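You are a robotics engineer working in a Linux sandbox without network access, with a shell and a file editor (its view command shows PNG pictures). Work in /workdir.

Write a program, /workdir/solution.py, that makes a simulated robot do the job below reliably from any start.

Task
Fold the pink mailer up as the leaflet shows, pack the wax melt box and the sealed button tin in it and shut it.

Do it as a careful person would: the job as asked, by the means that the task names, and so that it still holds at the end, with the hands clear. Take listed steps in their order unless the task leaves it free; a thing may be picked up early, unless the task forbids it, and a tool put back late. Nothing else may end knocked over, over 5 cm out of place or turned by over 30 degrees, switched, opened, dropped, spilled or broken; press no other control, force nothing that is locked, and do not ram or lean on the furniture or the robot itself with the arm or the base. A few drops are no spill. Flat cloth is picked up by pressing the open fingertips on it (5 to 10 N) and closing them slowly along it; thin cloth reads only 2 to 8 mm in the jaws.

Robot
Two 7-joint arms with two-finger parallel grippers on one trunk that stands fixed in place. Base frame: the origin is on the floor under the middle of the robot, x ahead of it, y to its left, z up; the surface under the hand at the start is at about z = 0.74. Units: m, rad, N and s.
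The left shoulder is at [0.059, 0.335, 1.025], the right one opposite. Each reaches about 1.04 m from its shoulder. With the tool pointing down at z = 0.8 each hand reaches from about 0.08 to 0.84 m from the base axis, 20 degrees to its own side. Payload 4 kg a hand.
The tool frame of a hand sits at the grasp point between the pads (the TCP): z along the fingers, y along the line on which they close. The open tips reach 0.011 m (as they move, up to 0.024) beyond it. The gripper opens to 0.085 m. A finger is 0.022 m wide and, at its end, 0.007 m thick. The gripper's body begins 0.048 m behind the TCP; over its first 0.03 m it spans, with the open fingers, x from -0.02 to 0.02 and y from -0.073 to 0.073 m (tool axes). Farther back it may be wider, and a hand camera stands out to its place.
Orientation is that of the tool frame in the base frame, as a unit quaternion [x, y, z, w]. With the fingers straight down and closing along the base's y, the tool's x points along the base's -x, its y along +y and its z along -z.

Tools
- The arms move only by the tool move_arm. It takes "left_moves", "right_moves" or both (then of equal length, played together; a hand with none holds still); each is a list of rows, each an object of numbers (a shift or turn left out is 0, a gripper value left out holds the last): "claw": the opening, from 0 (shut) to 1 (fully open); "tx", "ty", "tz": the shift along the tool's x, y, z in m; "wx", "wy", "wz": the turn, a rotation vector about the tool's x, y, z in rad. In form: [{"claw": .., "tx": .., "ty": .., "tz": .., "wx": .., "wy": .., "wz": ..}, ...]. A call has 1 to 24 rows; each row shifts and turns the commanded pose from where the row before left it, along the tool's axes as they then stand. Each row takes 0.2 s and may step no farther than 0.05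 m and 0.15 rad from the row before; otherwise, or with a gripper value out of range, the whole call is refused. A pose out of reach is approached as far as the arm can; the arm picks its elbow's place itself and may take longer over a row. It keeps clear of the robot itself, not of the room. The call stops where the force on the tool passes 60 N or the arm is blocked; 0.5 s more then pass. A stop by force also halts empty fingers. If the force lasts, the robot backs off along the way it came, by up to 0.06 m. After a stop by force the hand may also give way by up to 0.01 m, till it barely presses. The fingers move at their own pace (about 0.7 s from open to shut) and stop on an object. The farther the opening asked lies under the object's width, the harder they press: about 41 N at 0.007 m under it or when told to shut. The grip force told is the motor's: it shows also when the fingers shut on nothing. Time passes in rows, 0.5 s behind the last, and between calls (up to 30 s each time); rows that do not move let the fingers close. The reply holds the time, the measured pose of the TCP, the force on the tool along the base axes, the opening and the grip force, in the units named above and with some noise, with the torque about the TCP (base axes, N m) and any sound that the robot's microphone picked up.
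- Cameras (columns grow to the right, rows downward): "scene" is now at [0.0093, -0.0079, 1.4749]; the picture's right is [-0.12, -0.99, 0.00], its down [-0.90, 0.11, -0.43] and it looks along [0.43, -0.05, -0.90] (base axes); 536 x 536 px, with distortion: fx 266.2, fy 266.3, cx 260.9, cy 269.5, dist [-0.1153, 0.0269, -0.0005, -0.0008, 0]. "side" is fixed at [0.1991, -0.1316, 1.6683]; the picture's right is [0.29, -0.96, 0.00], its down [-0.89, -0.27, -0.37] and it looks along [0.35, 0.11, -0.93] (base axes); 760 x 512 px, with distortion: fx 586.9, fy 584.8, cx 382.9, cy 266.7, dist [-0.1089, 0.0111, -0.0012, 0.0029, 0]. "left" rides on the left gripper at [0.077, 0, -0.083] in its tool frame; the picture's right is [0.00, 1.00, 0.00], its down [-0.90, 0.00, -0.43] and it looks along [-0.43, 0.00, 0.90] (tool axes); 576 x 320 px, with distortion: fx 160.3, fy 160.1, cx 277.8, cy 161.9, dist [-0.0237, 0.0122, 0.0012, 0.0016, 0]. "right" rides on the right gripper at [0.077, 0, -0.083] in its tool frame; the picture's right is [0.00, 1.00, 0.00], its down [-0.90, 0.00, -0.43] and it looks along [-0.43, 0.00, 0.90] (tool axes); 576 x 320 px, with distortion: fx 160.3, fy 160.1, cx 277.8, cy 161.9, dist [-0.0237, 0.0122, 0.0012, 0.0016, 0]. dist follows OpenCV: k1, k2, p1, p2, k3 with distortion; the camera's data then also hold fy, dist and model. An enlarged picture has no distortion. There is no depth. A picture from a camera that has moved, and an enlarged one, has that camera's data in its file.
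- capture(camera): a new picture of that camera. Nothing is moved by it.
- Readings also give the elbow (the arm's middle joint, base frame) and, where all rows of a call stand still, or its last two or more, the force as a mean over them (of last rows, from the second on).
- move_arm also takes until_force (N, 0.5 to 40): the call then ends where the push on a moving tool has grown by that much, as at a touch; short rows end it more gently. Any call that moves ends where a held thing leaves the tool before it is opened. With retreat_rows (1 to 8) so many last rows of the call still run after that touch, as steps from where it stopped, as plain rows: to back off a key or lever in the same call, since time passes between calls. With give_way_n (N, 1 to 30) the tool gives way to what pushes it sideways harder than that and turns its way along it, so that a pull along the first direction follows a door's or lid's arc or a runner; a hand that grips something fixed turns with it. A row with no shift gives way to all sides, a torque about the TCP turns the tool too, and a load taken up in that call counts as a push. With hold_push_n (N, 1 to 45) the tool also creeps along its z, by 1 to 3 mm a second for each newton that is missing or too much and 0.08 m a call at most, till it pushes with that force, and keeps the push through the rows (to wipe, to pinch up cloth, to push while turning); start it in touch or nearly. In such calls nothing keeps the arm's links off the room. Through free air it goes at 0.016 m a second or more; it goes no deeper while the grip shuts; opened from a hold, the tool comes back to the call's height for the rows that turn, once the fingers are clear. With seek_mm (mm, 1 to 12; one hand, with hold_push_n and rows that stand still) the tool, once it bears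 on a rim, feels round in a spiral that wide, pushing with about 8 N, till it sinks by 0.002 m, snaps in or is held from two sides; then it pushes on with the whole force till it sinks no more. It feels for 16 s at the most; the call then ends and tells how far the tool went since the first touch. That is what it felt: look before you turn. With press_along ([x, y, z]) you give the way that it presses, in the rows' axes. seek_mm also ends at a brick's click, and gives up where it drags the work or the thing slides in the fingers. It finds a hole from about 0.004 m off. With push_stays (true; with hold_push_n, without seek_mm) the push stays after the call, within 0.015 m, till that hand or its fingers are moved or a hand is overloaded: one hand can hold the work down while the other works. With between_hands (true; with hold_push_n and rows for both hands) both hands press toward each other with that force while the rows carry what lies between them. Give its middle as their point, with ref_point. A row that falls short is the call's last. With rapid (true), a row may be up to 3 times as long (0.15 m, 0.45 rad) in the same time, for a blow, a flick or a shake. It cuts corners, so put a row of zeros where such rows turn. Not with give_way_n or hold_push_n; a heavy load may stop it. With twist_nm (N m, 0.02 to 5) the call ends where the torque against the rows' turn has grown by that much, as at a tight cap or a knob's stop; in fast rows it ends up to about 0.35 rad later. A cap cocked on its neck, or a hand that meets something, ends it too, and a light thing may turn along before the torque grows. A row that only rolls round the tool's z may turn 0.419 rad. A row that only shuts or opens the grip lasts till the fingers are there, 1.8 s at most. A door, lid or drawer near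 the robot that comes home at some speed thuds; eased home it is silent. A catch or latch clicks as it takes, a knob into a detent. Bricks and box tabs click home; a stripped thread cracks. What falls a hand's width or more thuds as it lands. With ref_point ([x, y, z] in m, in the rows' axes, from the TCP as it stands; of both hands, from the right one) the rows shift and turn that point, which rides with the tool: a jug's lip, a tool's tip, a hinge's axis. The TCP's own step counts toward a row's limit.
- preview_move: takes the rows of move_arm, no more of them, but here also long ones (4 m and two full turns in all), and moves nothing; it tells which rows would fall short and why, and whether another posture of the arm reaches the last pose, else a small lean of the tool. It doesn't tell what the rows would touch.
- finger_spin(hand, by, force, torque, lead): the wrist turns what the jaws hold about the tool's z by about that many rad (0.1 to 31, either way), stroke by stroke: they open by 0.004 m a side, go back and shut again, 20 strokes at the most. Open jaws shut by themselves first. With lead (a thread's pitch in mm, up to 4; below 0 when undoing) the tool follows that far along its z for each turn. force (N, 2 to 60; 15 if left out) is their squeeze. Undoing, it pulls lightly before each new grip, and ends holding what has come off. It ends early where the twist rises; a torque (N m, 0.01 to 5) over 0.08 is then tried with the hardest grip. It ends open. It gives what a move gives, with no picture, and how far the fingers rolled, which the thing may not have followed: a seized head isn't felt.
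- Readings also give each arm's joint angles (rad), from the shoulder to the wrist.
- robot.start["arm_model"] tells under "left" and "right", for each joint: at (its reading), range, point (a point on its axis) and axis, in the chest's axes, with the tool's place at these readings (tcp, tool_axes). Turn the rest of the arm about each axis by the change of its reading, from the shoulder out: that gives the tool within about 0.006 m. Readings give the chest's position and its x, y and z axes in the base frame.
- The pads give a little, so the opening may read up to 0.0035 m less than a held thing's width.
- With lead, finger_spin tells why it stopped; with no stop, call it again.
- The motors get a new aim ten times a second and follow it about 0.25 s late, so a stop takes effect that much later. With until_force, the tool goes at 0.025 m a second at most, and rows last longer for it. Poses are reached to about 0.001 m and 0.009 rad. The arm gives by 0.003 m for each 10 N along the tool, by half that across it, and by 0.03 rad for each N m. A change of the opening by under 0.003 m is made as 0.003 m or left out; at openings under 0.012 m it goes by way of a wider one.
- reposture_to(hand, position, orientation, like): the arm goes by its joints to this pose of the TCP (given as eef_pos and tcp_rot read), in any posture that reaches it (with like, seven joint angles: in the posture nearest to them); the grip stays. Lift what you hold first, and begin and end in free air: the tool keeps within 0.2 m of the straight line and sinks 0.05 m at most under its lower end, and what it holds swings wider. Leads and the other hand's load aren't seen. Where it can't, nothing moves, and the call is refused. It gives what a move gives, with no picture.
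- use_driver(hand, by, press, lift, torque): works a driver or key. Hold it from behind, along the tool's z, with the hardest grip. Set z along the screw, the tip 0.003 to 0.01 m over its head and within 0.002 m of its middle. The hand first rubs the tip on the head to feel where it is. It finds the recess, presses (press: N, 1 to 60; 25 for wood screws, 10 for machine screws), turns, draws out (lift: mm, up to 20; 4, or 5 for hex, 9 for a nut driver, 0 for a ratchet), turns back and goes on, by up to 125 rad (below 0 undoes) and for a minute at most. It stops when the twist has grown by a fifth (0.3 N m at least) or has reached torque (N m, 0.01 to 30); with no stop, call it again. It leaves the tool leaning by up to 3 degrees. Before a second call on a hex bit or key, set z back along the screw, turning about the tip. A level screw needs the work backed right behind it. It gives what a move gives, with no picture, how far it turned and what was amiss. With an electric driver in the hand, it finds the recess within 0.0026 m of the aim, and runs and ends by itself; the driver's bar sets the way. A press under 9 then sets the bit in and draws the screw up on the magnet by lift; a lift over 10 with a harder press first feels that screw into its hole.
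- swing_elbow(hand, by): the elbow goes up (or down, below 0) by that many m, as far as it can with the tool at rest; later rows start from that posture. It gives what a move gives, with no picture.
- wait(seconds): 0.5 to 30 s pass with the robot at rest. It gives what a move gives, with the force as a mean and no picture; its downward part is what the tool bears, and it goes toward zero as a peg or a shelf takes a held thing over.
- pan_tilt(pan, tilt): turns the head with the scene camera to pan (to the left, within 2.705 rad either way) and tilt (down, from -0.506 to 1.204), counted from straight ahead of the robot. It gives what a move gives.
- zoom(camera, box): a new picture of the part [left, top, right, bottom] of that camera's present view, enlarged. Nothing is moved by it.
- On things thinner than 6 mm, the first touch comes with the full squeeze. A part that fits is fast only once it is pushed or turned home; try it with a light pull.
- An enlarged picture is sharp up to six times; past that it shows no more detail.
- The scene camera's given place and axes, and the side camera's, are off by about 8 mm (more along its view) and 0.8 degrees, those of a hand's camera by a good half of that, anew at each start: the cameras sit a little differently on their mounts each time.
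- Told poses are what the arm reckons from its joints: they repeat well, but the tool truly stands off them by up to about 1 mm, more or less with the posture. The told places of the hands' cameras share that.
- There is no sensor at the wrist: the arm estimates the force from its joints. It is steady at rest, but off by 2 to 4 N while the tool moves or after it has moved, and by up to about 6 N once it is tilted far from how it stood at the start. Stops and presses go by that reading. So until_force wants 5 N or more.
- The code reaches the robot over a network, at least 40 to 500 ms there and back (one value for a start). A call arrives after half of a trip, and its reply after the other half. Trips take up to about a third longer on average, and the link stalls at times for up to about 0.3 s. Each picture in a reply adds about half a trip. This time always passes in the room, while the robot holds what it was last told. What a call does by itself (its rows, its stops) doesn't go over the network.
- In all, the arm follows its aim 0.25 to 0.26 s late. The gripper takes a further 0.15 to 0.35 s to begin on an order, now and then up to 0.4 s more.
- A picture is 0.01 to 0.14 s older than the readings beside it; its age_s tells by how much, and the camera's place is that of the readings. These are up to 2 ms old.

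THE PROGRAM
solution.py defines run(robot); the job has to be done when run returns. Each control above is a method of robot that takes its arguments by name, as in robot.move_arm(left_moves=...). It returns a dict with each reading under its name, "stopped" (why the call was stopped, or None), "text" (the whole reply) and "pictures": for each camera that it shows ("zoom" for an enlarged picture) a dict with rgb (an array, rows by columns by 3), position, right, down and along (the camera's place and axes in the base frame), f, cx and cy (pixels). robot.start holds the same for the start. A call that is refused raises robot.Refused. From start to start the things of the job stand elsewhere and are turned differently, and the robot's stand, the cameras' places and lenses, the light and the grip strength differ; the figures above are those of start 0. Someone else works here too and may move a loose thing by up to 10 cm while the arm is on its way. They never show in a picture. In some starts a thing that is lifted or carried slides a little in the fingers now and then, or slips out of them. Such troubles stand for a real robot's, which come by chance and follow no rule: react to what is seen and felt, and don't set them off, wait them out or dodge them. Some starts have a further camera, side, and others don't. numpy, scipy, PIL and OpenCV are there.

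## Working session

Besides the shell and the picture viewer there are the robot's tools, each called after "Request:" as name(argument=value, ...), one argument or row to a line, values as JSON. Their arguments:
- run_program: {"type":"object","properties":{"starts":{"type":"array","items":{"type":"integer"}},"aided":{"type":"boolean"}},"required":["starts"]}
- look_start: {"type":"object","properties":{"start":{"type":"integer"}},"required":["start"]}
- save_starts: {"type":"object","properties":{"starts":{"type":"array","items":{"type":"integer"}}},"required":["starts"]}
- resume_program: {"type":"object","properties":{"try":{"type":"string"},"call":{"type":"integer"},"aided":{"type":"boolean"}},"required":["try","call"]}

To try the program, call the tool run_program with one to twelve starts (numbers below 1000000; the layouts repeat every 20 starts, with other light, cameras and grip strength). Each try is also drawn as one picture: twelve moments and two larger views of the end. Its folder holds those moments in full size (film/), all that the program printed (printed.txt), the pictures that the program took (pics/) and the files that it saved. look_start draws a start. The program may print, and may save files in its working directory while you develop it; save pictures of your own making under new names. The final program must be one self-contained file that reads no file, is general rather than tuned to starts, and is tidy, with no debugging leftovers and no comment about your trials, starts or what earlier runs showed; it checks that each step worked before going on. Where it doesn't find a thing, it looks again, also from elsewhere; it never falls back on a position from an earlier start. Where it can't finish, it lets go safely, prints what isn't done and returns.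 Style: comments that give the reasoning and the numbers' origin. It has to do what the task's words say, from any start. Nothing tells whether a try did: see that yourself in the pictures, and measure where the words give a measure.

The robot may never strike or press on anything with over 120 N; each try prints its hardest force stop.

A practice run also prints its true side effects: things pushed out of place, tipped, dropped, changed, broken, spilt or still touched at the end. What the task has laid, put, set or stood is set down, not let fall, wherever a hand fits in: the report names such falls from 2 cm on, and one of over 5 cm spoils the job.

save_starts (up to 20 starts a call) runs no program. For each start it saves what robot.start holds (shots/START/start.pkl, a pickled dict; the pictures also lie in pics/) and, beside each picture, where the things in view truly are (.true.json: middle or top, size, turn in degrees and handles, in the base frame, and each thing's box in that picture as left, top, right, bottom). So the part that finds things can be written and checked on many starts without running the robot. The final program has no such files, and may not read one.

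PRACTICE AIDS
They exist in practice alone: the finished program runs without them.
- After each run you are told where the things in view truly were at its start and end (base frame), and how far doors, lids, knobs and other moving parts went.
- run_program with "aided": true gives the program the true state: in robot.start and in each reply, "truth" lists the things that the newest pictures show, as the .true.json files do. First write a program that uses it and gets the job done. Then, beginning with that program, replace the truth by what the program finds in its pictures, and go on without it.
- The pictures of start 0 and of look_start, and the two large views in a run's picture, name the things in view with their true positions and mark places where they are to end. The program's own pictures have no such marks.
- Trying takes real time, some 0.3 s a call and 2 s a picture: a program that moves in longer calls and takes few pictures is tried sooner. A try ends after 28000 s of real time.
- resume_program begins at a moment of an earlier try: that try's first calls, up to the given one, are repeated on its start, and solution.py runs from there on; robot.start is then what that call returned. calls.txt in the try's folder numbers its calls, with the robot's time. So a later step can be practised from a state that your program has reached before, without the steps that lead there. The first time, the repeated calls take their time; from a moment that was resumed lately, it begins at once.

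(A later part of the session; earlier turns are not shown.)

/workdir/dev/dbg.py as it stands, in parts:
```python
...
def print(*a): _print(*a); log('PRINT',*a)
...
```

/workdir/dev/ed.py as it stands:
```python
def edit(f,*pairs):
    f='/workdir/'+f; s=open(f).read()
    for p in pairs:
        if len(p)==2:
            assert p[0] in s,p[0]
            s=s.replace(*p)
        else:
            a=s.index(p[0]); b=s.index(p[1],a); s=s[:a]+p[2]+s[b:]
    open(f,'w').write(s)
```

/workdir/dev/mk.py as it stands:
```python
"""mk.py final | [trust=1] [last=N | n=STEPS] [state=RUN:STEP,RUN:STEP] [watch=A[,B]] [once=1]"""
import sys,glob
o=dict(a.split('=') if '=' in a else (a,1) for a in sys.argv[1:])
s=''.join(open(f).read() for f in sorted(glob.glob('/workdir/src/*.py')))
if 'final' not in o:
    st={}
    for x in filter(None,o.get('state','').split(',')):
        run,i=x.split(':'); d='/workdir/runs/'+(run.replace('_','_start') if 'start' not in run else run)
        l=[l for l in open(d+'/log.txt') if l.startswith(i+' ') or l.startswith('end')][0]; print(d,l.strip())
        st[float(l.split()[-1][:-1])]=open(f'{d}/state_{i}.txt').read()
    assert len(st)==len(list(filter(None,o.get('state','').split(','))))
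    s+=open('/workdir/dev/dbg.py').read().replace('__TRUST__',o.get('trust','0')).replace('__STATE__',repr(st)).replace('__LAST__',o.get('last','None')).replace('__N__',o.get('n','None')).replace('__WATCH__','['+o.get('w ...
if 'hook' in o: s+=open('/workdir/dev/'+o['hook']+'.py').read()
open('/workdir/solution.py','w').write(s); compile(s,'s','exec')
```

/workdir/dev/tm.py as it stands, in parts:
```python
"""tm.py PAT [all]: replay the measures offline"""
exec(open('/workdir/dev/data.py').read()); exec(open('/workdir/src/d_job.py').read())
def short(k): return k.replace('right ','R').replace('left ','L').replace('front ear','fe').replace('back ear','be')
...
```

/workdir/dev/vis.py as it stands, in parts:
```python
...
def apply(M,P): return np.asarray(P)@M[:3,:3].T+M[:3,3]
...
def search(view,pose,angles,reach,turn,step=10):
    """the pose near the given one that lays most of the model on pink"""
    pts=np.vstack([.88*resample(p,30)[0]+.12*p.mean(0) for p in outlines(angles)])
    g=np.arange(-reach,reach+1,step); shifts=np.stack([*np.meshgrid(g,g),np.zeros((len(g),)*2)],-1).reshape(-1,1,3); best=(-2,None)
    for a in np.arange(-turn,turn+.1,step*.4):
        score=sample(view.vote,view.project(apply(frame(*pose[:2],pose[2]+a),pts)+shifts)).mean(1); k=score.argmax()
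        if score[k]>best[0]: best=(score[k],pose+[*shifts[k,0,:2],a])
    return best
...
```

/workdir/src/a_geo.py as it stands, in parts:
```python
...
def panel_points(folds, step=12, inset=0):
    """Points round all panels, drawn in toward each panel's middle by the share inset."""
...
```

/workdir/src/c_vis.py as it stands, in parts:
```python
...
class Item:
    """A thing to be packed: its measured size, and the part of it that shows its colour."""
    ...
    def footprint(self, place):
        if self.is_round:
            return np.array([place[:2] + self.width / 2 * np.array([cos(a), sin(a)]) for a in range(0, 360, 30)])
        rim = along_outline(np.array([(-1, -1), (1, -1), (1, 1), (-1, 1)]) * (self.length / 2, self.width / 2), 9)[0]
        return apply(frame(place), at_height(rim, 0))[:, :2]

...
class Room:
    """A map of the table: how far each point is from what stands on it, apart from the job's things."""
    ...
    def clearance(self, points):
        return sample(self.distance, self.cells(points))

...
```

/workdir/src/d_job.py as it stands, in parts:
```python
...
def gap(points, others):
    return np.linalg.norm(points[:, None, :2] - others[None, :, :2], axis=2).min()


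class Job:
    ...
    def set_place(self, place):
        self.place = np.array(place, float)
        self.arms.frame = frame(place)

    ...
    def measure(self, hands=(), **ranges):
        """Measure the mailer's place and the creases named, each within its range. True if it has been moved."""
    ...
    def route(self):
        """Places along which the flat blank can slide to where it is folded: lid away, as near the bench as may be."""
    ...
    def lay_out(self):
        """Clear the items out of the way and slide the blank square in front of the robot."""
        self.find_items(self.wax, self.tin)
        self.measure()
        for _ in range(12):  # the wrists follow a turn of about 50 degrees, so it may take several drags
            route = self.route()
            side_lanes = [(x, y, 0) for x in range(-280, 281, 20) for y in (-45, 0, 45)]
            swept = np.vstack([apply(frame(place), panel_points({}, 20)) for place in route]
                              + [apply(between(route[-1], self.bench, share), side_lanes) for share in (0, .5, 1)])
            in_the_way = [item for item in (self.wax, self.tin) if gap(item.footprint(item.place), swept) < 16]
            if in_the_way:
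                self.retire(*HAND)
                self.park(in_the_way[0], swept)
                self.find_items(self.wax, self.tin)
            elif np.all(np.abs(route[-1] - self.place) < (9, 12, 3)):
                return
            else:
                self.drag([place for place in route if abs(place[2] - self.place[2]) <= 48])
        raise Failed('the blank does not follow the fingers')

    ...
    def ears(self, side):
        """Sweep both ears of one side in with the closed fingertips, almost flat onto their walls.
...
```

View /workdir/dev/v.png

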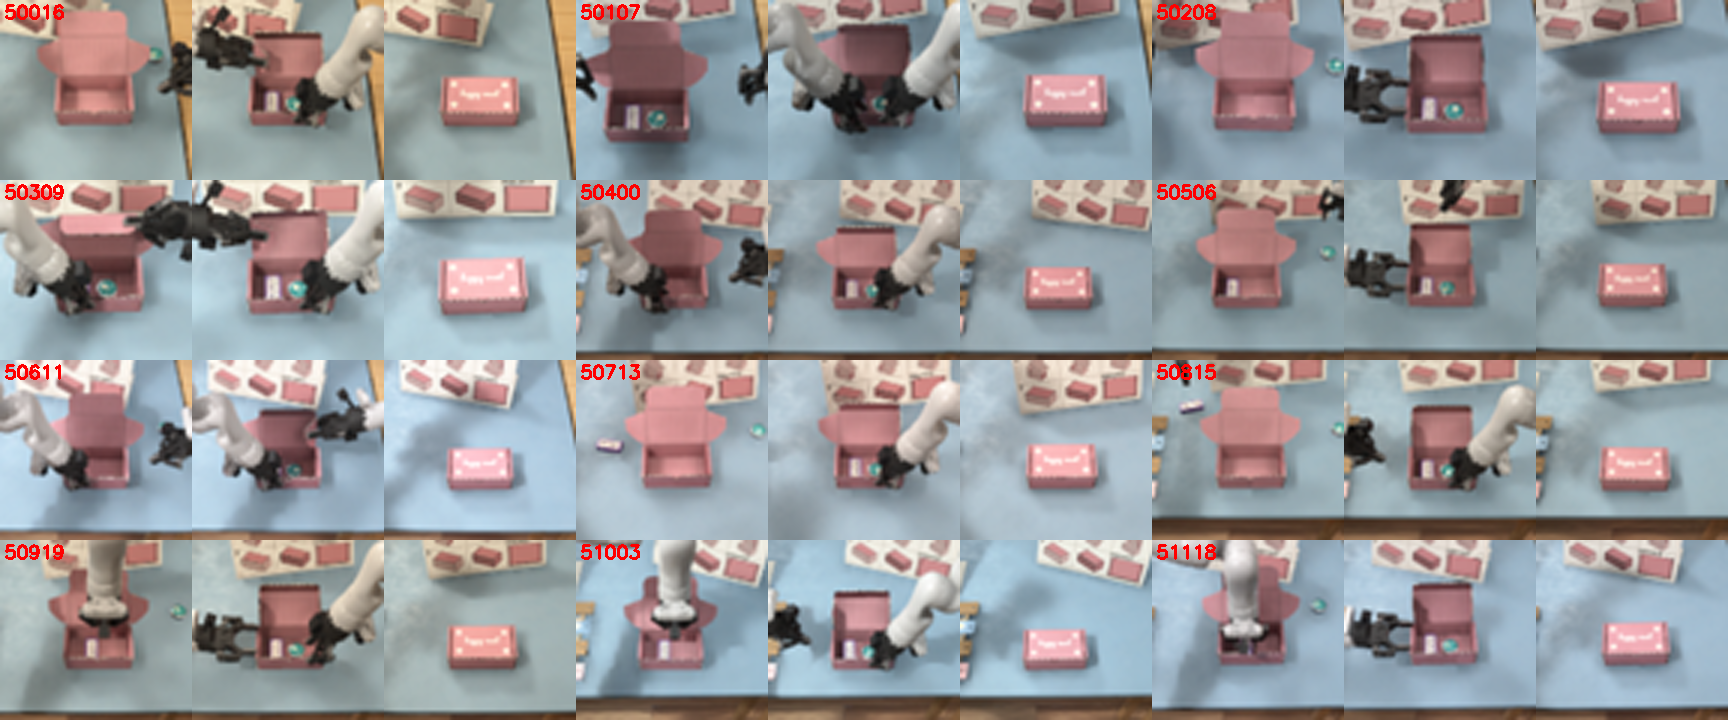

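Request:
run_program(
  starts=[50107],
  aided=true,
)

```text
start 50107: the program ran to its end; ended at 412 s after 181 calls; force stops 0; side effects: order box front is still touched; picture: runs/082_start50107/film.png
truly, at the start (base frame, m): pink mailer middle [0.403, 0.038, 0.741], turned -83.0 degrees; wax melt box middle [0.443, 0.327, 0.748], turned 121.0 degrees; pink mailer inside top [0.407, 0.039, 0.743], turned -83.0 degrees; sealed button tin middle [0.58, -0.164, 0.748], turned 47.0 degrees; pink mailer left back ear middle [0.472, 0.16, 0.741], turned to 0.0 degrees (shut 90.0, open 0.0); pink mailer right back ear middle [0.499, -0.064, 0.741], turned to 0.0 degrees (shut 90.0, open 0.0); pink mailer left inner wall middle [0.38, 0.234, 0.741], turned to 0.0 degrees (shut 90.0, open 0.0); pink mailer left lid wing middle [0.557, 0.163, 0.741], turned to 0.0 degrees (shut 90.0, open 0.0); pink mailer left wall top middle [0.384, 0.199, 0.741], turned to 0.0 degrees (shut 90.0, open 0.0); pink mailer right inner wall middle [0.426, -0.157, 0.741], turned to 0.0 degrees (shut 90.0, open 0.0); pink mailer right wall top middle [0.422, -0.122, 0.741], turned to 0.0 degrees (shut 90.0, open 0.0); pink mailer right lid wing middle [0.582, -0.047, 0.741], turned to 0.0 degrees (shut 90.0, open 0.0); pink mailer left outer wall middle [0.388, 0.163, 0.741], turned to -0.0 degrees (shut 90.0, open 0.0); pink mailer right outer wall middle [0.417, -0.087, 0.741], turned to -0.0 degrees (shut 90.0, open 0.0); pink mailer back wall middle [0.487, 0.048, 0.741], turned to -0.0 degrees (shut 90.0, open 0.0); pink mailer lid middle [0.57, 0.058, 0.741], turned to -0.0 degrees (shut 90.0, open 0.0)
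truly, at the end (base frame, m): pink mailer middle [0.453, 0.003, 0.742], turned -90.0 degrees; wax melt box middle [0.599, 0.259, 0.748], turned 30.0 degrees; pink mailer inside top [0.457, 0.003, 0.743], turned -90.0 degrees; sealed button tin middle [0.535, -0.143, 0.748], turned 61.0 degrees; pink mailer front wall middle [0.4, 0.003, 0.774], turned to 89.9 degrees (shut 90.0, open 0.0); pink mailer right front ear middle [0.423, -0.088, 0.773], turned to 88.0 degrees (shut 90.0, open 0.0); pink mailer left wall top middle [0.453, 0.093, 0.807], turned to 92.9 degrees (shut 90.0, open 0.0); pink mailer left outer wall middle [0.453, 0.096, 0.775], turned to 89.6 degrees (shut 90.0, open 0.0); pink mailer right back ear middle [0.483, -0.087, 0.773], turned to 91.2 degrees (shut 90.0, open 0.0); pink mailer left lid wing middle [0.533, 0.108, 0.851], turned to 0.7 degrees (shut 90.0, open 0.0); pink mailer left inner wall middle [0.453, 0.089, 0.775], turned to 86.4 degrees (shut 90.0, open 0.0); pink mailer left back ear middle [0.483, 0.093, 0.774], turned to 89.4 degrees (shut 90.0, open 0.0); pink mailer left front ear middle [0.424, 0.093, 0.773], turned to 89.5 degrees (shut 90.0, open 0.0); pink mailer back wall middle [0.506, 0.002, 0.774], turned to 88.2 degrees (shut 90.0, open 0.0); pink mailer right outer wall middle [0.452, -0.123, 0.742], turned to 0.7 degrees (shut 90.0, open 0.0); pink mailer lid middle [0.533, 0.002, 0.851], turned to -29.0 degrees (shut 90.0, open 0.0)
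truly, parts that move: pink mailer left back ear turns from 90 (shut) to 0 (open) degrees: 0 at the start, -37.3 to 169.1 on the way, 89.4 at the end; pink mailer right back ear turns from 90 (shut) to 0 (open) degrees: 0 at the start, -68.1 to 170 on the way, 91.2 at the end; pink mailer left inner wall turns from 90 (shut) to 0 (open) degrees: 0 at the start, 0 to 109.3 on the way, 86.4 at the end; pink mailer left lid wing turns from 90 (shut) to 0 (open) degrees: 0 at the start, 0 to 1.4 on the way, 0.7 at the end; pink mailer left wall top turns from 90 (shut) to 0 (open) degrees: 0 at the start, 0 to 99.4 on the way, 92.9 at the end; pink mailer right inner wall turns from 90 (shut) to 0 (open) degrees: 0 at the start, 0 to 0.1 on the way, 0.1 at the end; pink mailer right wall top turns from 90 (shut) to 0 (open) degrees: 0 at the start, 0 to 1.5 on the way, 1.5 at the end; pink mailer right lid wing turns from 90 (shut) to 0 (open) degrees: 0 at the start, -0.1 to 4.9 on the way, -0.1 at the end
done
```

```bash
cd /workdir && python3 dev/mk.py final && cmp solution.py dev/final_081.py && echo clean; cat runs/082_start50107/log.txt | cut -c1-230
```

```text
clean
0 find the mailer and the items @0 0s
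  23 wax true(443,327,121) z8 err(2.3,-2.0,0.7)
  23 but true(580,-164,47) z8 err(-1.6,0.0,0.0)
  bench (455,0.0,-90) front 220 right -220 (-4.8,6.5,-0.2,0.3,-0.6,0.8) (4.5,-0.7,8.9,0.1,-0.3,0.4) (1.2,1.5,0.3,-0.2,-0.5,0.6)
  err (-0.0,0.1,-0.5)
1 lay the blank out @23 49s
  24 wax true(443,327,121) z8 err(2.2,-1.9,0.6)
  24 but true(580,-164,47) z8 err(-1.7,0.1,0.0)
  25 M(403,38,-84) err(-0.0,0.1,-0.5)  
  25 park 
  27 wax true(443,327,121) z8 err(-0.1,0.1,0.4)
  29 wax true(443,327,121) z8 err(0.4,-0.4,0.2)
  39 wax true(599,259,30) z8 err(2.1,-0.9,-1.3)
  39 but true(580,-164,47) z8 err(-1.9,-0.1,0.0)
  39 park 
  41 but true(580,-164,47) z8 err(0.1,-0.1,0.0)
  43 but true(580,-164,47) z8 err(0.2,-0.2,-0.0)
  53 wax true(599,259,30) z8 err(2.4,-0.6,-2.2)
  53 but true(560,-181,29) z8 err(-2.0,0.2,-0.0)
  53 drag (435,-1.5,-90)
  55 M(403,38,-83) err(0.0,0.2,-0.5)  
  60 M(429,5.2,-88) err(0.0,0.2,-0.5)  
2 fold the front wall @60 110s
  67 M(429,4.6,-89) err(-0.2,-0.4,-0.5) front=0/0  
  83 M(429,5.0,-88) err(-0.4,-1.0,-0.4) front=78/74  
3 fold the back wall @83 157s
  89 M(429,5.4,-89) err(-0.2,-0.6,-0.5)  
  113 M(455,1.2,-90) err(0.9,0.2,-0.4) back=91/90 lid-28  
4 fold the right ears @113 231s
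  127 M(455,1.0,-90) err(0.1,-0.0,-0.5) back=81/80 Rbe=97/92 Rfe=89/88  
5 fold the left ears @127 263s
  149 M(454,2.0,-91) err(-0.3,1.0,-0.6) back=82/81 Lbe=97/89 Lfe=87/89  
6 lock the left wall @149 322s
  151 nudge 
   169> stopped in row 3 (left hand): the held thing left the tool; the commanded pose is now the 
   172> heard: click, click
  181 M(453,3.7,-91) err(-0.2,0.7,-0.5) back=88/88 Louter=91/90 lid-29  
end @181 410s
PRINT done
```

```bash
cd /workdir && cat > dev/parksim.py <<'E'
"""Offline: where would the items be parked, and how near are they then to the fingers' lanes?"""
import sys,glob,pickle,zlib,base64,re
src=''.join(open(f).read() for f in sorted(glob.glob((sys.argv[1] if len(sys.argv)>1 else '/workdir/src')+'/*.py')))
exec(src)
class A:
    frame=np.eye(4)
    def __getattr__(s,n): return lambda *a,**k: None
best={}
for f in sorted(glob.glob('/workdir/runs/*/state_1.txt')):
    best[int(re.search(r'start(\d+)',f).group(1))%20]=f
for lay in sorted(best):
    try: i,n,d,a,w,t,room,v=pickle.loads(zlib.decompress(base64.b64decode(open(best[lay]).read())))
    except Exception as e: print(lay,'bad',e); continue
    j=Job.__new__(Job); j.__dict__.update(d); j.arms=A(); j.set_place(j.place)
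    j.wax,j.tin=Item('wax melt box','purple',36,78),Item('button tin','teal',48,48)
    j.wax.place=w['place']; j.tin.place=t['place']
    j.room=Room.__new__(Room); j.room.__dict__.update(room)
    before={it.name:it.place.copy() for it in(j.wax,j.tin)}; parks=[]
    j.find_items=j.measure=j.retire=j.set_down=lambda *a,**k:None
    def pick(it,side): parks.append(it.name[:3]); return 0
    j.pick=pick
    def drag(route): j.set_place(route[-1])
    j.drag=drag
    _p=j.park
    def park(it,sw):
        _p(it,sw); it.place[2]=30
    j.park=park
    try: j.lay_out(); res=''
    except Failed as e: res=str(e)
    lane=apply(frame(j.bench),[(s*x,103,0) for x in range(112,181,8) for s in(-1,1)])
    print(lay,best[lay].split('/')[-2],'edge',j.room.right,'bench',j.bench[:2],'blank',j.place[:2].round(),parks,res,
          *[f"{it.name[:3]}{it.place[:2].round()} lane {gap(it.footprint(it.place),lane):.0f} clr {float(j.room.clearance(it.place[None,:2])[0]):.0f}" for it in(j.wax,j.tin)])
E
python3 dev/parksim.py
```

```text
0 049_start0 edge -416 bench [455.   0.] blank [440.   0.] ['wax']  wax[650 200] lane 54 clr 78 but[ 599. -323.] lane 129 clr 121
1 069_start6001 edge -316 bench [455.   0.] blank [415.  -8.] []  wax[643. 283.] lane 109 clr 100 but[ 589. -238.] lane 46 clr 141
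2 048_start22 edge -264 bench [455.   0.] blank [475.   0.] []  wax[615. 274.] lane 93 clr 141 but[ 667. -203.] lane 89 clr 224
3 058_start3 edge -416 bench [455.   0.] blank [475.   0.] ['wax']  wax[600 200] lane 10 clr 82 but[ 628. -385.] lane 197 clr 140
4 049_start24 edge -316 bench [455.   0.] blank [475.   0.] []  wax[701. 323.] lane 171 clr 58 but[ 748. -234.] lane 175 clr 131
5 057_start5 edge -416 bench [455.   0.] blank [385. -16.] ['wax']  wax[630 220] lane 45 clr 76 but[ 728. -319.] lane 199 clr 71
6 057_start26 edge -364 bench [455.   0.] blank [440.   0.] ['wax', 'but']  wax[600 250] lane 45 clr 75 but[ 600 -260] lane 70 clr 168
7 082_start50107 edge -220 bench [455.   0.] blank [435.  -2.] ['wax', 'but']  wax[600 260] lane 55 clr 94 but[ 560 -180] lane 4 clr 217
8 057_start8 edge -264 bench [455.   0.] blank [425.  -4.] ['but']  wax[575. 315.] lane 107 clr 91 but[ 600 -220] lane 38 clr 194
9 058_start9 edge -320 bench [455.   0.] blank [390. -15.] ['but']  wax[607. 232.] lane 53 clr 82 but[ 600 -260] lane 70 clr 114
10 047_start10 edge -316 bench [455.   0.] blank [440.   0.] []  wax[561. 255.] lane 40 clr 126 but[ 651. -193.] lane 71 clr 129
11 069_start12011 edge -316 bench [455.   0.] blank [440.   0.] []  wax[667. 275.] lane 115 clr 109 but[ 631. -232.] lane 69 clr 163
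12 049_start12 edge -416 bench [455.   0.] blank [400. -22.] []  wax[628. 229.] lane 59 clr 65 but[ 608. -243.] lane 60 clr 118
13 058_start13 edge -368 bench [455.   0.] blank [400. -12.] ['but']  wax[560. 222.] lane 7 clr 102 but[ 600 -260] lane 70 clr 148
14 057_start34 edge -364 bench [455.   0.] blank [475.   0.] []  wax[659. 205.] lane 66 clr 121 but[ 673. -215.] lane 98 clr 77
15 049_start35 edge -416 bench [455.   0.] blank [475.   0.] []  wax[720. 203.] lane 144 clr 82 but[ 622. -287.] lane 104 clr 240
16 080_start41616 edge -220 bench [455.   0.] blank [385. -16.] ['but']  wax[457. 367.] lane 175 clr 114 but[ 620 -180] lane 38 clr 185
17 057_start37 edge -268 bench [455.   0.] blank [475.   0.] ['but']  wax[663. 337.] lane 158 clr 91 but[ 600 -220] lane 38 clr 275
18 057_start18 edge -364 bench [455.   0.] blank [440.   0.] []  wax[661. 242.] lane 89 clr 90 but[ 617. -222.] lane 51 clr 146
19 049_start19 edge -364 bench [455.   0.] blank [440.   0.] ['but']  wax[649. 190.] lane 51 clr 105 but[ 600 -260] lane 70 clr 229
```

```bash
cd /workdir && python3 - <<'E'
exec(open('/workdir/dev/ed.py').read())
edit('src/d_job.py',("""        self.measure()
        for _ in range(12):  # the wrists follow a turn of about 50 degrees, so it may take several drags
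            route = self.route()
            side_lanes = [(x, y, 0) for x in range(-280, 281, 20) for y in (-45, 0, 45)]
            swept = np.vstack([apply(frame(place), panel_points({}, 20)) for place in route]
""","""        self.measure()
        # The fingers will come in low over the table, under the side strips and behind the back ears.
        side_lanes = [(x, y, 0) for x in range(-280, 281, 20) for y in (-45, 0, 45)]
        ear_lane = apply(frame(self.bench), [(x, 103, 0) for x in range(-180, 181, 10)])
        for _ in range(12):  # the wrists follow a turn of about 50 degrees, so it may take several drags
            route = self.route()
            swept = np.vstack([ear_lane] + [apply(frame(place), panel_points({}, 20)) for place in route]
"""))
E
python3 dev/parksim.py dev/src_081 > /tmp/a.txt; python3 dev/parksim.py > /tmp/b.txt; diff /tmp/a.txt /tmp/b.txt
```

```text
4c4
< 3 058_start3 edge -416 bench [455.   0.] blank [475.   0.] ['wax']  wax[600 200] lane 10 clr 82 but[ 628. -385.] lane 197 clr 140
---
> 3 058_start3 edge -416 bench [455.   0.] blank [475.   0.] ['wax']  wax[630 200] lane 35 clr 76 but[ 628. -385.] lane 197 clr 140
8c8
< 7 082_start50107 edge -220 bench [455.   0.] blank [435.  -2.] ['wax', 'but']  wax[600 260] lane 55 clr 94 but[ 560 -180] lane 4 clr 217
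---
> 7 082_start50107 edge -220 bench [455.   0.] blank [435.  -2.] ['wax', 'but']  wax[600 260] lane 55 clr 94 but[ 650 -180] lane 68 clr 128
14c14
< 13 058_start13 edge -368 bench [455.   0.] blank [400. -12.] ['but']  wax[560. 222.] lane 7 clr 102 but[ 600 -260] lane 70 clr 148
---
> 13 058_start13 edge -368 bench [455.   0.] blank [400. -12.] ['wax', 'but']  wax[600 250] lane 45 clr 80 but[ 600 -260] lane 70 clr 148
```

```bash
cd /workdir && python3 dev/mk.py final && awk 'length>120' solution.py; diff solution.py dev/final_081.py; cp solution.py dev/final_083.py; cp -r src dev/src_083
```

```text
910,912d909
<         # The fingers will come in low over the table, under the side strips and behind the back ears.
<         side_lanes = [(x, y, 0) for x in range(-280, 281, 20) for y in (-45, 0, 45)]
<         ear_lane = apply(frame(self.bench), [(x, 103, 0) for x in range(-180, 181, 10)])
915c912,913
<             swept = np.vstack([ear_lane] + [apply(frame(place), panel_points({}, 20)) for place in route]
---
>             side_lanes = [(x, y, 0) for x in range(-280, 281, 20) for y in (-45, 0, 45)]
>             swept = np.vstack([apply(frame(place), panel_points({}, 20)) for place in route]
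```

Request:
run_program(
  starts=[60003,60107,60213,60307,60403,60513,60607,60716,60805,60901,61012,61117],
)

```text
start 60003: the program ran to its end; ended at 792 s after 345 calls; force stops 0; side effects: none; picture: runs/083_start60003/film.png
truly, at the start (base frame, m): pink mailer middle [0.534, -0.122, 0.741], turned -59.0 degrees; wax melt box middle [0.53, 0.214, 0.748], turned -172.0 degrees; pink mailer inside top [0.537, -0.12, 0.743], turned -59.0 degrees; sealed button tin middle [0.631, -0.386, 0.748], turned 19.0 degrees; pink mailer right front ear middle [0.52, -0.262, 0.741], turned to -0.0 degrees (shut 90.0, open 0.0); pink mailer left inner wall middle [0.432, 0.047, 0.741], turned to 0.0 degrees (shut 90.0, open 0.0); pink mailer left back ear middle [0.547, 0.018, 0.741], turned to 0.0 degrees (shut 90.0, open 0.0); pink mailer left lid wing middle [0.623, 0.056, 0.741], turned to 0.0 degrees (shut 90.0, open 0.0); pink mailer left wall top middle [0.45, 0.017, 0.741], turned to 0.0 degrees (shut 90.0, open 0.0); pink mailer right inner wall middle [0.635, -0.291, 0.741], turned to 0.0 degrees (shut 90.0, open 0.0); pink mailer left outer wall middle [0.469, -0.014, 0.741], turned to -0.0 degrees (shut 90.0, open 0.0); pink mailer right wall top middle [0.617, -0.261, 0.741], turned to 0.0 degrees (shut 90.0, open 0.0); corrugated card layer middle [0.479, 0.362, 0.754], turned -90.0 degrees; blue daisy blotter middle [0.562, 0.362, 0.754], turned -90.0 degrees; ribbed drying rack middle [0.52, 0.362, 0.746], turned -90.0 degrees; pink mailer right outer wall middle [0.599, -0.23, 0.741], turned to -0.0 degrees (shut 90.0, open 0.0)
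truly, at the end (base frame, m): pink mailer middle [0.454, 0.002, 0.741], turned -90.0 degrees; wax melt box middle [0.456, 0.036, 0.751], turned 0.0 degrees; pink mailer inside top [0.458, 0.002, 0.743], turned -90.0 degrees; sealed button tin middle [0.454, -0.019, 0.751], turned 54.0 degrees; pink viola blotter middle [0.396, 0.362, 0.754], turned -90.0 degrees; corrugated card layer middle [0.479, 0.362, 0.754], turned -90.0 degrees; ribbed drying rack middle [0.52, 0.362, 0.746], turned -90.0 degrees; blue daisy blotter middle [0.562, 0.362, 0.754], turned -90.0 degrees; pink mailer left wall top middle [0.454, 0.092, 0.806], turned to 92.5 degrees (shut 90.0, open 0.0); pink mailer right wall top middle [0.455, -0.089, 0.806], turned to 91.5 degrees (shut 90.0, open 0.0); flower press base middle [0.542, 0.57, 0.772], turned -90.0 degrees; corrugated card layer middle [0.645, 0.362, 0.754], turned -90.0 degrees; pink mailer left front ear middle [0.424, 0.092, 0.773], turned to 89.5 degrees (shut 90.0, open 0.0); pink mailer left outer wall middle [0.454, 0.095, 0.774], turned to 89.6 degrees (shut 90.0, open 0.0); pink mailer right front ear middle [0.425, -0.089, 0.773], turned to 89.5 degrees (shut 90.0, open 0.0); pink mailer right outer wall middle [0.455, -0.092, 0.774], turned to 89.6 degrees (shut 90.0, open 0.0)
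truly, parts that move: pink mailer right front ear turns from 90 (shut) to 0 (open) degrees: -0 at the start, -4.4 to 166.1 on the way, 89.5 at the end; pink mailer left inner wall turns from 90 (shut) to 0 (open) degrees: 0 at the start, -0.2 to 109.3 on the way, 86.8 at the end; pink mailer left back ear turns from 90 (shut) to 0 (open) degrees: 0 at the start, -40 to 167.8 on the way, 89.5 at the end; pink mailer left lid wing turns from 90 (shut) to 0 (open) degrees: 0 at the start, 0 to 172 on the way, 90.4 at the end; pink mailer left wall top turns from 90 (shut) to 0 (open) degrees: 0 at the start, -0.1 to 99.4 on the way, 92.5 at the end; pink mailer right inner wall turns from 90 (shut) to 0 (open) degrees: 0 at the start, 0 to 99.6 on the way, 87.8 at the end; pink mailer left outer wall turns from 90 (shut) to 0 (open) degrees: -0 at the start, -0.1 to 90.4 on the way, 89.6 at the end; pink mailer right wall top turns from 90 (shut) to 0 (open) degrees: 0 at the start, 0 to 99.5 on the way, 91.5 at the end
The mailer is folded, packed and shut.

start 60107: the program ran to its end; ended at 856 s after 347 calls; force stops 0; side effects: none; picture: runs/083_start60107/film.png
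truly, at the start (base frame, m): pink mailer middle [0.403, 0.038, 0.741], turned -83.0 degrees; wax melt box middle [0.443, 0.327, 0.748], turned 121.0 degrees; pink mailer inside top [0.407, 0.039, 0.743], turned -83.0 degrees; sealed button tin middle [0.58, -0.164, 0.748], turned 48.0 degrees; pink mailer right back ear middle [0.499, -0.064, 0.741], turned to 0.0 degrees (shut 90.0, open 0.0); pink mailer right lid wing middle [0.582, -0.047, 0.741], turned to 0.0 degrees (shut 90.0, open 0.0); pink mailer right wall top middle [0.422, -0.122, 0.741], turned to 0.0 degrees (shut 90.0, open 0.0); pink mailer right outer wall middle [0.417, -0.087, 0.741], turned to -0.0 degrees (shut 90.0, open 0.0); pink mailer right inner wall middle [0.426, -0.157, 0.741], turned to 0.0 degrees (shut 90.0, open 0.0); pink mailer back wall middle [0.487, 0.048, 0.741], turned to -0.0 degrees (shut 90.0, open 0.0); pink mailer lid middle [0.57, 0.058, 0.741], turned to -0.0 degrees (shut 90.0, open 0.0); pink mailer tuck flap middle [0.649, 0.067, 0.741], turned to -0.0 degrees (shut 90.0, open 0.0); pink mailer right front ear middle [0.333, -0.084, 0.741], turned to -0.0 degrees (shut 90.0, open 0.0); pink mailer left inner wall middle [0.38, 0.234, 0.741], turned to 0.0 degrees (shut 90.0, open 0.0); pink mailer left back ear middle [0.472, 0.161, 0.741], turned to 0.0 degrees (shut 90.0, open 0.0); pink mailer left wall top middle [0.384, 0.199, 0.741], turned to 0.0 degrees (shut 90.0, open 0.0)
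truly, at the end (base frame, m): pink mailer middle [0.451, 0.001, 0.741], turned -90.0 degrees; wax melt box middle [0.45, 0.041, 0.751], turned 1.0 degrees; pink mailer inside top [0.455, 0.001, 0.743], turned -90.0 degrees; sealed button tin middle [0.451, -0.018, 0.751], turned 44.0 degrees; brass v letter middle [0.54, -0.377, 0.754], turned -90.0 degrees; brass k letter middle [0.54, -0.427, 0.754], turned -90.0 degrees; corrugated card layer middle [0.379, 0.562, 0.754], turned -90.0 degrees; ribbed drying rack middle [0.42, 0.562, 0.746], turned -90.0 degrees; blue daisy blotter middle [0.462, 0.562, 0.754], turned -90.0 degrees; pink viola blotter middle [0.296, 0.562, 0.754], turned -90.0 degrees; brass diamond ornament middle [0.606, -0.377, 0.754], turned -90.0 degrees; brass e letter middle [0.606, -0.427, 0.754], turned -90.0 degrees; corrugated card layer middle [0.545, 0.562, 0.754], turned -90.0 degrees; pink mailer left wall top middle [0.451, 0.091, 0.806], turned to 93.0 degrees (shut 90.0, open 0.0); pink mailer right wall top middle [0.451, -0.089, 0.806], turned to 92.9 degrees (shut 90.0, open 0.0); green type tray middle [0.625, -0.402, 0.744], turned -90.0 degrees
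truly, parts that move: pink mailer right back ear turns from 90 (shut) to 0 (open) degrees: 0 at the start, -73.2 to 167.1 on the way, 89.5 at the end; pink mailer right lid wing turns from 90 (shut) to 0 (open) degrees: 0 at the start, -5.9 to 172 on the way, 90.1 at the end; pink mailer right wall top turns from 90 (shut) to 0 (open) degrees: 0 at the start, 0 to 99.4 on the way, 92.9 at the end; pink mailer right outer wall turns from 90 (shut) to 0 (open) degrees: -0 at the start, -0 to 90.4 on the way, 89.6 at the end; pink mailer right inner wall turns from 90 (shut) to 0 (open) degrees: 0 at the start, 0 to 107.5 on the way, 86.4 at the end; pink mailer back wall turns from 90 (shut) to 0 (open) degrees: -0 at the start, -0.3 to 160.8 on the way, 91.1 at the end; pink mailer lid turns from 90 (shut) to 0 (open) degrees: -0 at the start, -59.5 to 91.5 on the way, 91.4 at the end; pink mailer tuck flap turns from 90 (shut) to 0 (open) degrees: -0 at the start, -0 to 119.3 on the way, 88.2 at the end
The mailer is folded, packed and shut.

start 60213: the program ran to its end; ended at 766 s after 356 calls; force stops 0; side effects: none; picture: runs/083_start60213/film.png
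truly, at the start (base frame, m): pink mailer middle [0.371, -0.053, 0.741], turned -114.0 degrees; wax melt box middle [0.56, 0.224, 0.748], turned -100.0 degrees; pink mailer inside top [0.375, -0.055, 0.743], turned -114.0 degrees; sealed button tin middle [0.518, -0.306, 0.748], turned 82.0 degrees; brass diamond ornament middle [0.606, -0.527, 0.754], turned -90.0 degrees; brass v letter middle [0.54, -0.527, 0.754], turned -90.0 degrees; brass t letter middle [0.672, -0.527, 0.754], turned -90.0 degrees; green type tray middle [0.625, -0.552, 0.744], turned -90.0 degrees; brass e letter middle [0.606, -0.577, 0.754], turned -90.0 degrees; brass k letter middle [0.54, -0.577, 0.754], turned -90.0 degrees; brass r letter middle [0.672, -0.577, 0.754], turned -90.0 degrees; pink mailer right lid wing middle [0.482, -0.218, 0.741], turned to 0.0 degrees (shut 90.0, open 0.0); pink mailer left inner wall middle [0.451, 0.127, 0.741], turned to 0.0 degrees (shut 90.0, open 0.0); pink mailer left wall top middle [0.437, 0.095, 0.741], turned to 0.0 degrees (shut 90.0, open 0.0); pink mailer tuck flap middle [0.598, -0.154, 0.741], turned to -0.0 degrees (shut 90.0, open 0.0); pink mailer left outer wall middle [0.423, 0.062, 0.741], turned to -0.0 degrees (shut 90.0, open 0.0)
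truly, at the end (base frame, m): pink mailer middle [0.452, 0.001, 0.741], turned -90.0 degrees; wax melt box middle [0.452, 0.04, 0.751], turned -178.0 degrees; pink mailer inside top [0.456, 0.001, 0.743], turned -90.0 degrees; sealed button tin middle [0.45, -0.019, 0.751], turned 100.0 degrees; corrugated card layer middle [0.379, 0.412, 0.754], turned -90.0 degrees; ribbed drying rack middle [0.421, 0.412, 0.746], turned -90.0 degrees; blue daisy blotter middle [0.462, 0.412, 0.754], turned -90.0 degrees; pink viola blotter middle [0.296, 0.412, 0.754], turned -90.0 degrees; corrugated card layer middle [0.545, 0.412, 0.754], turned -90.0 degrees; brass v letter middle [0.54, -0.527, 0.754], turned -90.0 degrees; brass wing nut middle [0.548, 0.548, 0.757], turned -90.0 degrees; pink mailer left wall top middle [0.452, 0.091, 0.806], turned to 92.9 degrees (shut 90.0, open 0.0); brass k letter middle [0.54, -0.577, 0.754], turned -90.0 degrees; pink mailer right wall top middle [0.452, -0.089, 0.806], turned to 92.6 degrees (shut 90.0, open 0.0); flower press base middle [0.442, 0.62, 0.772], turned -90.0 degrees; brass diamond ornament middle [0.606, -0.527, 0.754], turned -90.0 degrees
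truly, parts that move: pink mailer right lid wing turns from 90 (shut) to 0 (open) degrees: 0 at the start, -5.3 to 172 on the way, 91.2 at the end; pink mailer left inner wall turns from 90 (shut) to 0 (open) degrees: 0 at the start, 0 to 99 on the way, 86.4 at the end; pink mailer left wall top turns from 90 (shut) to 0 (open) degrees: 0 at the start, 0 to 99.3 on the way, 92.9 at the end; pink mailer tuck flap turns from 90 (shut) to 0 (open) degrees: -0 at the start, -1 to 119.7 on the way, 88.1 at the end; pink mailer left outer wall turns from 90 (shut) to 0 (open) degrees: -0 at the start, -0 to 90.4 on the way, 89.6 at the end; pink mailer right inner wall turns from 90 (shut) to 0 (open) degrees: 0 at the start, 0 to 99.6 on the way, 86.7 at the end; pink mailer right back ear turns from 90 (shut) to 0 (open) degrees: 0 at the start, -68.5 to 169.8 on the way, 89.5 at the end; pink mailer right wall top turns from 90 (shut) to 0 (open) degrees: 0 at the start, -0.1 to 99.4 on the way, 92.6 at the end
The mailer is folded, packed and shut.

start 60307: the program ran to its end; ended at 796 s after 349 calls; force stops 0; side effects: none; picture: runs/083_start60307/film.png
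truly, at the start (base frame, m): pink mailer middle [0.403, 0.038, 0.741], turned -83.0 degrees; wax melt box middle [0.443, 0.327, 0.748], turned 121.0 degrees; pink mailer inside top [0.407, 0.039, 0.743], turned -83.0 degrees; sealed button tin middle [0.58, -0.164, 0.748], turned 47.0 degrees; pink mailer left lid wing middle [0.557, 0.163, 0.741], turned to 0.0 degrees (shut 90.0, open 0.0); pink mailer right back ear middle [0.499, -0.064, 0.741], turned to 0.0 degrees (shut 90.0, open 0.0); pink mailer left back ear middle [0.472, 0.16, 0.741], turned to 0.0 degrees (shut 90.0, open 0.0); pink mailer right inner wall middle [0.426, -0.157, 0.741], turned to 0.0 degrees (shut 90.0, open 0.0); pink mailer right wall top middle [0.422, -0.122, 0.741], turned to 0.0 degrees (shut 90.0, open 0.0); pink mailer right lid wing middle [0.582, -0.047, 0.741], turned to 0.0 degrees (shut 90.0, open 0.0); pink mailer right outer wall middle [0.417, -0.087, 0.741], turned to -0.0 degrees (shut 90.0, open 0.0); pink mailer left inner wall middle [0.38, 0.234, 0.741], turned to 0.0 degrees (shut 90.0, open 0.0); pink mailer left wall top middle [0.384, 0.199, 0.741], turned to 0.0 degrees (shut 90.0, open 0.0); pink mailer left outer wall middle [0.388, 0.163, 0.741], turned to -0.0 degrees (shut 90.0, open 0.0); pink mailer lid middle [0.57, 0.058, 0.741], turned to -0.0 degrees (shut 90.0, open 0.0); pink mailer right front ear middle [0.333, -0.084, 0.741], turned to -0.0 degrees (shut 90.0, open 0.0)
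truly, at the end (base frame, m): pink mailer middle [0.453, -0.001, 0.741], turned -91.0 degrees; wax melt box middle [0.452, 0.04, 0.751], turned 0.0 degrees; pink mailer inside top [0.457, -0.001, 0.743], turned -91.0 degrees; sealed button tin middle [0.453, -0.019, 0.751], turned 44.0 degrees; brass v letter middle [0.54, -0.377, 0.754], turned -90.0 degrees; brass k letter middle [0.54, -0.427, 0.754], turned -90.0 degrees; corrugated card layer middle [0.379, 0.562, 0.754], turned -90.0 degrees; ribbed drying rack middle [0.421, 0.562, 0.746], turned -90.0 degrees; blue daisy blotter middle [0.462, 0.562, 0.754], turned -90.0 degrees; pink viola blotter middle [0.296, 0.562, 0.754], turned -90.0 degrees; brass diamond ornament middle [0.606, -0.377, 0.754], turned -90.0 degrees; brass e letter middle [0.606, -0.427, 0.754], turned -90.0 degrees; corrugated card layer middle [0.545, 0.562, 0.754], turned -90.0 degrees; pink mailer right wall top middle [0.451, -0.091, 0.806], turned to 93.0 degrees (shut 90.0, open 0.0); pink mailer left wall top middle [0.454, 0.09, 0.806], turned to 92.8 degrees (shut 90.0, open 0.0); green type tray middle [0.625, -0.402, 0.744], turned -90.0 degrees
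truly, parts that move: pink mailer left lid wing turns from 90 (shut) to 0 (open) degrees: 0 at the start, 0 to 172 on the way, 91.9 at the end; pink mailer right back ear turns from 90 (shut) to 0 (open) degrees: 0 at the start, -72.1 to 170.2 on the way, 89.5 at the end; pink mailer left back ear turns from 90 (shut) to 0 (open) degrees: 0 at the start, -40.2 to 168.5 on the way, 89.5 at the end; pink mailer right inner wall turns from 90 (shut) to 0 (open) degrees: 0 at the start, 0 to 99.9 on the way, 86.3 at the end; pink mailer right wall top turns from 90 (shut) to 0 (open) degrees: 0 at the start, 0 to 99.5 on the way, 93 at the end; pink mailer right lid wing turns from 90 (shut) to 0 (open) degrees: 0 at the start, -6.6 to 172 on the way, 89.1 at the end; pink mailer right outer wall turns from 90 (shut) to 0 (open) degrees: -0 at the start, -0 to 90.4 on the way, 89.6 at the end; pink mailer left inner wall turns from 90 (shut) to 0 (open) degrees: 0 at the start, 0 to 99.2 on the way, 86.5 at the end
The mailer is folded, packed and shut.

start 60403: the program ran to its end; ended at 791 s after 342 calls; force stops 0; side effects: none; picture: runs/083_start60403/film.png
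truly, at the start (base frame, m): pink mailer middle [0.534, -0.122, 0.741], turned -59.0 degrees; wax melt box middle [0.531, 0.214, 0.748], turned -172.0 degrees; pink mailer inside top [0.537, -0.12, 0.743], turned -59.0 degrees; sealed button tin middle [0.631, -0.386, 0.748], turned 19.0 degrees; pink mailer right front ear middle [0.52, -0.262, 0.741], turned to -0.0 degrees (shut 90.0, open 0.0); pink mailer front wall middle [0.461, -0.166, 0.741], turned to 0.0 degrees (shut 90.0, open 0.0); pink mailer left inner wall middle [0.432, 0.047, 0.741], turned to 0.0 degrees (shut 90.0, open 0.0); pink mailer left wall top middle [0.45, 0.017, 0.741], turned to 0.0 degrees (shut 90.0, open 0.0); pink mailer right outer wall middle [0.599, -0.23, 0.741], turned to -0.0 degrees (shut 90.0, open 0.0); pink mailer left outer wall middle [0.469, -0.014, 0.741], turned to -0.0 degrees (shut 90.0, open 0.0); pink mailer right wall top middle [0.617, -0.261, 0.741], turned to 0.0 degrees (shut 90.0, open 0.0); pink mailer left back ear middle [0.547, 0.018, 0.741], turned to 0.0 degrees (shut 90.0, open 0.0); pink mailer right inner wall middle [0.635, -0.291, 0.741], turned to 0.0 degrees (shut 90.0, open 0.0); pink mailer left front ear middle [0.404, -0.068, 0.741], turned to -0.0 degrees (shut 90.0, open 0.0); pink mailer left lid wing middle [0.623, 0.055, 0.741], turned to 0.0 degrees (shut 90.0, open 0.0); pink mailer right back ear middle [0.664, -0.176, 0.741], turned to 0.0 degrees (shut 90.0, open 0.0)
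truly, at the end (base frame, m): pink mailer middle [0.458, 0.001, 0.741], turned -91.0 degrees; pink mailer inside top [0.462, 0.001, 0.743], turned -91.0 degrees; sealed button tin middle [0.459, -0.019, 0.751], turned 53.0 degrees; pink viola blotter middle [0.396, 0.362, 0.754], turned -90.0 degrees; corrugated card layer middle [0.479, 0.362, 0.754], turned -90.0 degrees; ribbed drying rack middle [0.521, 0.362, 0.746], turned -90.0 degrees; blue daisy blotter middle [0.562, 0.362, 0.754], turned -90.0 degrees; pink mailer left wall top middle [0.458, 0.091, 0.806], turned to 91.7 degrees (shut 90.0, open 0.0); pink mailer right wall top middle [0.457, -0.089, 0.806], turned to 92.8 degrees (shut 90.0, open 0.0); flower press base middle [0.542, 0.57, 0.772], turned -90.0 degrees; corrugated card layer middle [0.645, 0.362, 0.754], turned -90.0 degrees; pink mailer left front ear middle [0.429, 0.091, 0.773], turned to 89.5 degrees (shut 90.0, open 0.0); pink mailer left outer wall middle [0.458, 0.094, 0.774], turned to 89.6 degrees (shut 90.0, open 0.0); pink mailer right front ear middle [0.427, -0.089, 0.773], turned to 89.5 degrees (shut 90.0, open 0.0); pink mailer right outer wall middle [0.457, -0.093, 0.774], turned to 89.6 degrees (shut 90.0, open 0.0); pink mailer left inner wall middle [0.458, 0.087, 0.774], turned to 87.7 degrees (shut 90.0, open 0.0)
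truly, parts that move: pink mailer right front ear turns from 90 (shut) to 0 (open) degrees: -0 at the start, -4.7 to 169 on the way, 89.5 at the end; pink mailer front wall turns from 90 (shut) to 0 (open) degrees: 0 at the start, 0 to 137.1 on the way, 89.2 at the end; pink mailer left inner wall turns from 90 (shut) to 0 (open) degrees: 0 at the start, -0.1 to 110.1 on the way, 87.7 at the end; pink mailer left wall top turns from 90 (shut) to 0 (open) degrees: 0 at the start, -0.1 to 99.3 on the way, 91.7 at the end; pink mailer right outer wall turns from 90 (shut) to 0 (open) degrees: -0 at the start, -0 to 90.4 on the way, 89.6 at the end; pink mailer left outer wall turns from 90 (shut) to 0 (open) degrees: -0 at the start, -0.7 to 90.4 on the way, 89.6 at the end; pink mailer right wall top turns from 90 (shut) to 0 (open) degrees: 0 at the start, 0 to 99.3 on the way, 92.8 at the end; pink mailer left back ear turns from 90 (shut) to 0 (open) degrees: 0 at the start, -41.6 to 171 on the way, 89.5 at the end
The mailer is folded, packed and shut.

start 60513: the program ran to its end; ended at 741 s after 361 calls; force stops 0; side effects: none; picture: runs/083_start60513/film.png
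truly, at the start (base frame, m): pink mailer middle [0.371, -0.053, 0.741], turned -114.0 degrees; wax melt box middle [0.56, 0.224, 0.748], turned -100.0 degrees; pink mailer inside top [0.375, -0.055, 0.743], turned -114.0 degrees; sealed button tin middle [0.518, -0.306, 0.748], turned 82.0 degrees; pink mailer right lid wing middle [0.482, -0.218, 0.741], turned to 0.0 degrees (shut 90.0, open 0.0); pink mailer right back ear middle [0.402, -0.19, 0.741], turned to 0.0 degrees (shut 90.0, open 0.0); pink mailer left inner wall middle [0.451, 0.127, 0.741], turned to 0.0 degrees (shut 90.0, open 0.0); pink mailer left wall top middle [0.437, 0.095, 0.741], turned to 0.0 degrees (shut 90.0, open 0.0); pink mailer left outer wall middle [0.423, 0.062, 0.741], turned to -0.0 degrees (shut 90.0, open 0.0); pink mailer lid middle [0.525, -0.122, 0.741], turned to -0.0 degrees (shut 90.0, open 0.0); pink mailer tuck flap middle [0.598, -0.154, 0.741], turned to -0.0 degrees (shut 90.0, open 0.0); pink mailer left front ear middle [0.341, 0.084, 0.741], turned to -0.0 degrees (shut 90.0, open 0.0); pink mailer left back ear middle [0.494, 0.016, 0.741], turned to 0.0 degrees (shut 90.0, open 0.0); pink mailer back wall middle [0.449, -0.088, 0.741], turned to -0.0 degrees (shut 90.0, open 0.0); pink mailer right outer wall middle [0.32, -0.168, 0.741], turned to -0.0 degrees (shut 90.0, open 0.0); pink mailer right wall top middle [0.306, -0.201, 0.741], turned to 0.0 degrees (shut 90.0, open 0.0)
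truly, at the end (base frame, m): pink mailer middle [0.452, 0.002, 0.741], turned -89.0 degrees; wax melt box middle [0.45, 0.041, 0.751], turned -179.0 degrees; pink mailer inside top [0.456, 0.002, 0.743], turned -89.0 degrees; sealed button tin middle [0.45, -0.018, 0.751], turned 100.0 degrees; corrugated card layer middle [0.379, 0.412, 0.754], turned -90.0 degrees; ribbed drying rack middle [0.421, 0.412, 0.746], turned -90.0 degrees; blue daisy blotter middle [0.462, 0.412, 0.754], turned -90.0 degrees; pink viola blotter middle [0.296, 0.412, 0.754], turned -90.0 degrees; corrugated card layer middle [0.545, 0.412, 0.754], turned -90.0 degrees; brass v letter middle [0.54, -0.527, 0.754], turned -90.0 degrees; brass wing nut middle [0.548, 0.548, 0.757], turned -90.0 degrees; pink mailer left wall top middle [0.451, 0.092, 0.806], turned to 93.0 degrees (shut 90.0, open 0.0); brass k letter middle [0.54, -0.577, 0.754], turned -90.0 degrees; pink mailer right wall top middle [0.453, -0.089, 0.806], turned to 92.9 degrees (shut 90.0, open 0.0); flower press base middle [0.442, 0.62, 0.772], turned -90.0 degrees; brass diamond ornament middle [0.606, -0.527, 0.754], turned -90.0 degrees
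truly, parts that move: pink mailer right lid wing turns from 90 (shut) to 0 (open) degrees: 0 at the start, -5 to 172 on the way, 91.4 at the end; pink mailer right back ear turns from 90 (shut) to 0 (open) degrees: 0 at the start, -71.6 to 169.4 on the way, 89.5 at the end; pink mailer left inner wall turns from 90 (shut) to 0 (open) degrees: 0 at the start, 0 to 99.8 on the way, 86.4 at the end; pink mailer left wall top turns from 90 (shut) to 0 (open) degrees: 0 at the start, 0 to 99.6 on the way, 93 at the end; pink mailer left outer wall turns from 90 (shut) to 0 (open) degrees: -0 at the start, -0 to 90.4 on the way, 89.6 at the end; pink mailer lid turns from 90 (shut) to 0 (open) degrees: -0 at the start, -59.5 to 91.4 on the way, 91.4 at the end; pink mailer tuck flap turns from 90 (shut) to 0 (open) degrees: -0 at the start, -1.5 to 121.8 on the way, 88.2 at the end; pink mailer left front ear turns from 90 (shut) to 0 (open) degrees: -0 at the start, -4.1 to 172 on the way, 89.5 at the end
The mailer is folded, packed and shut.

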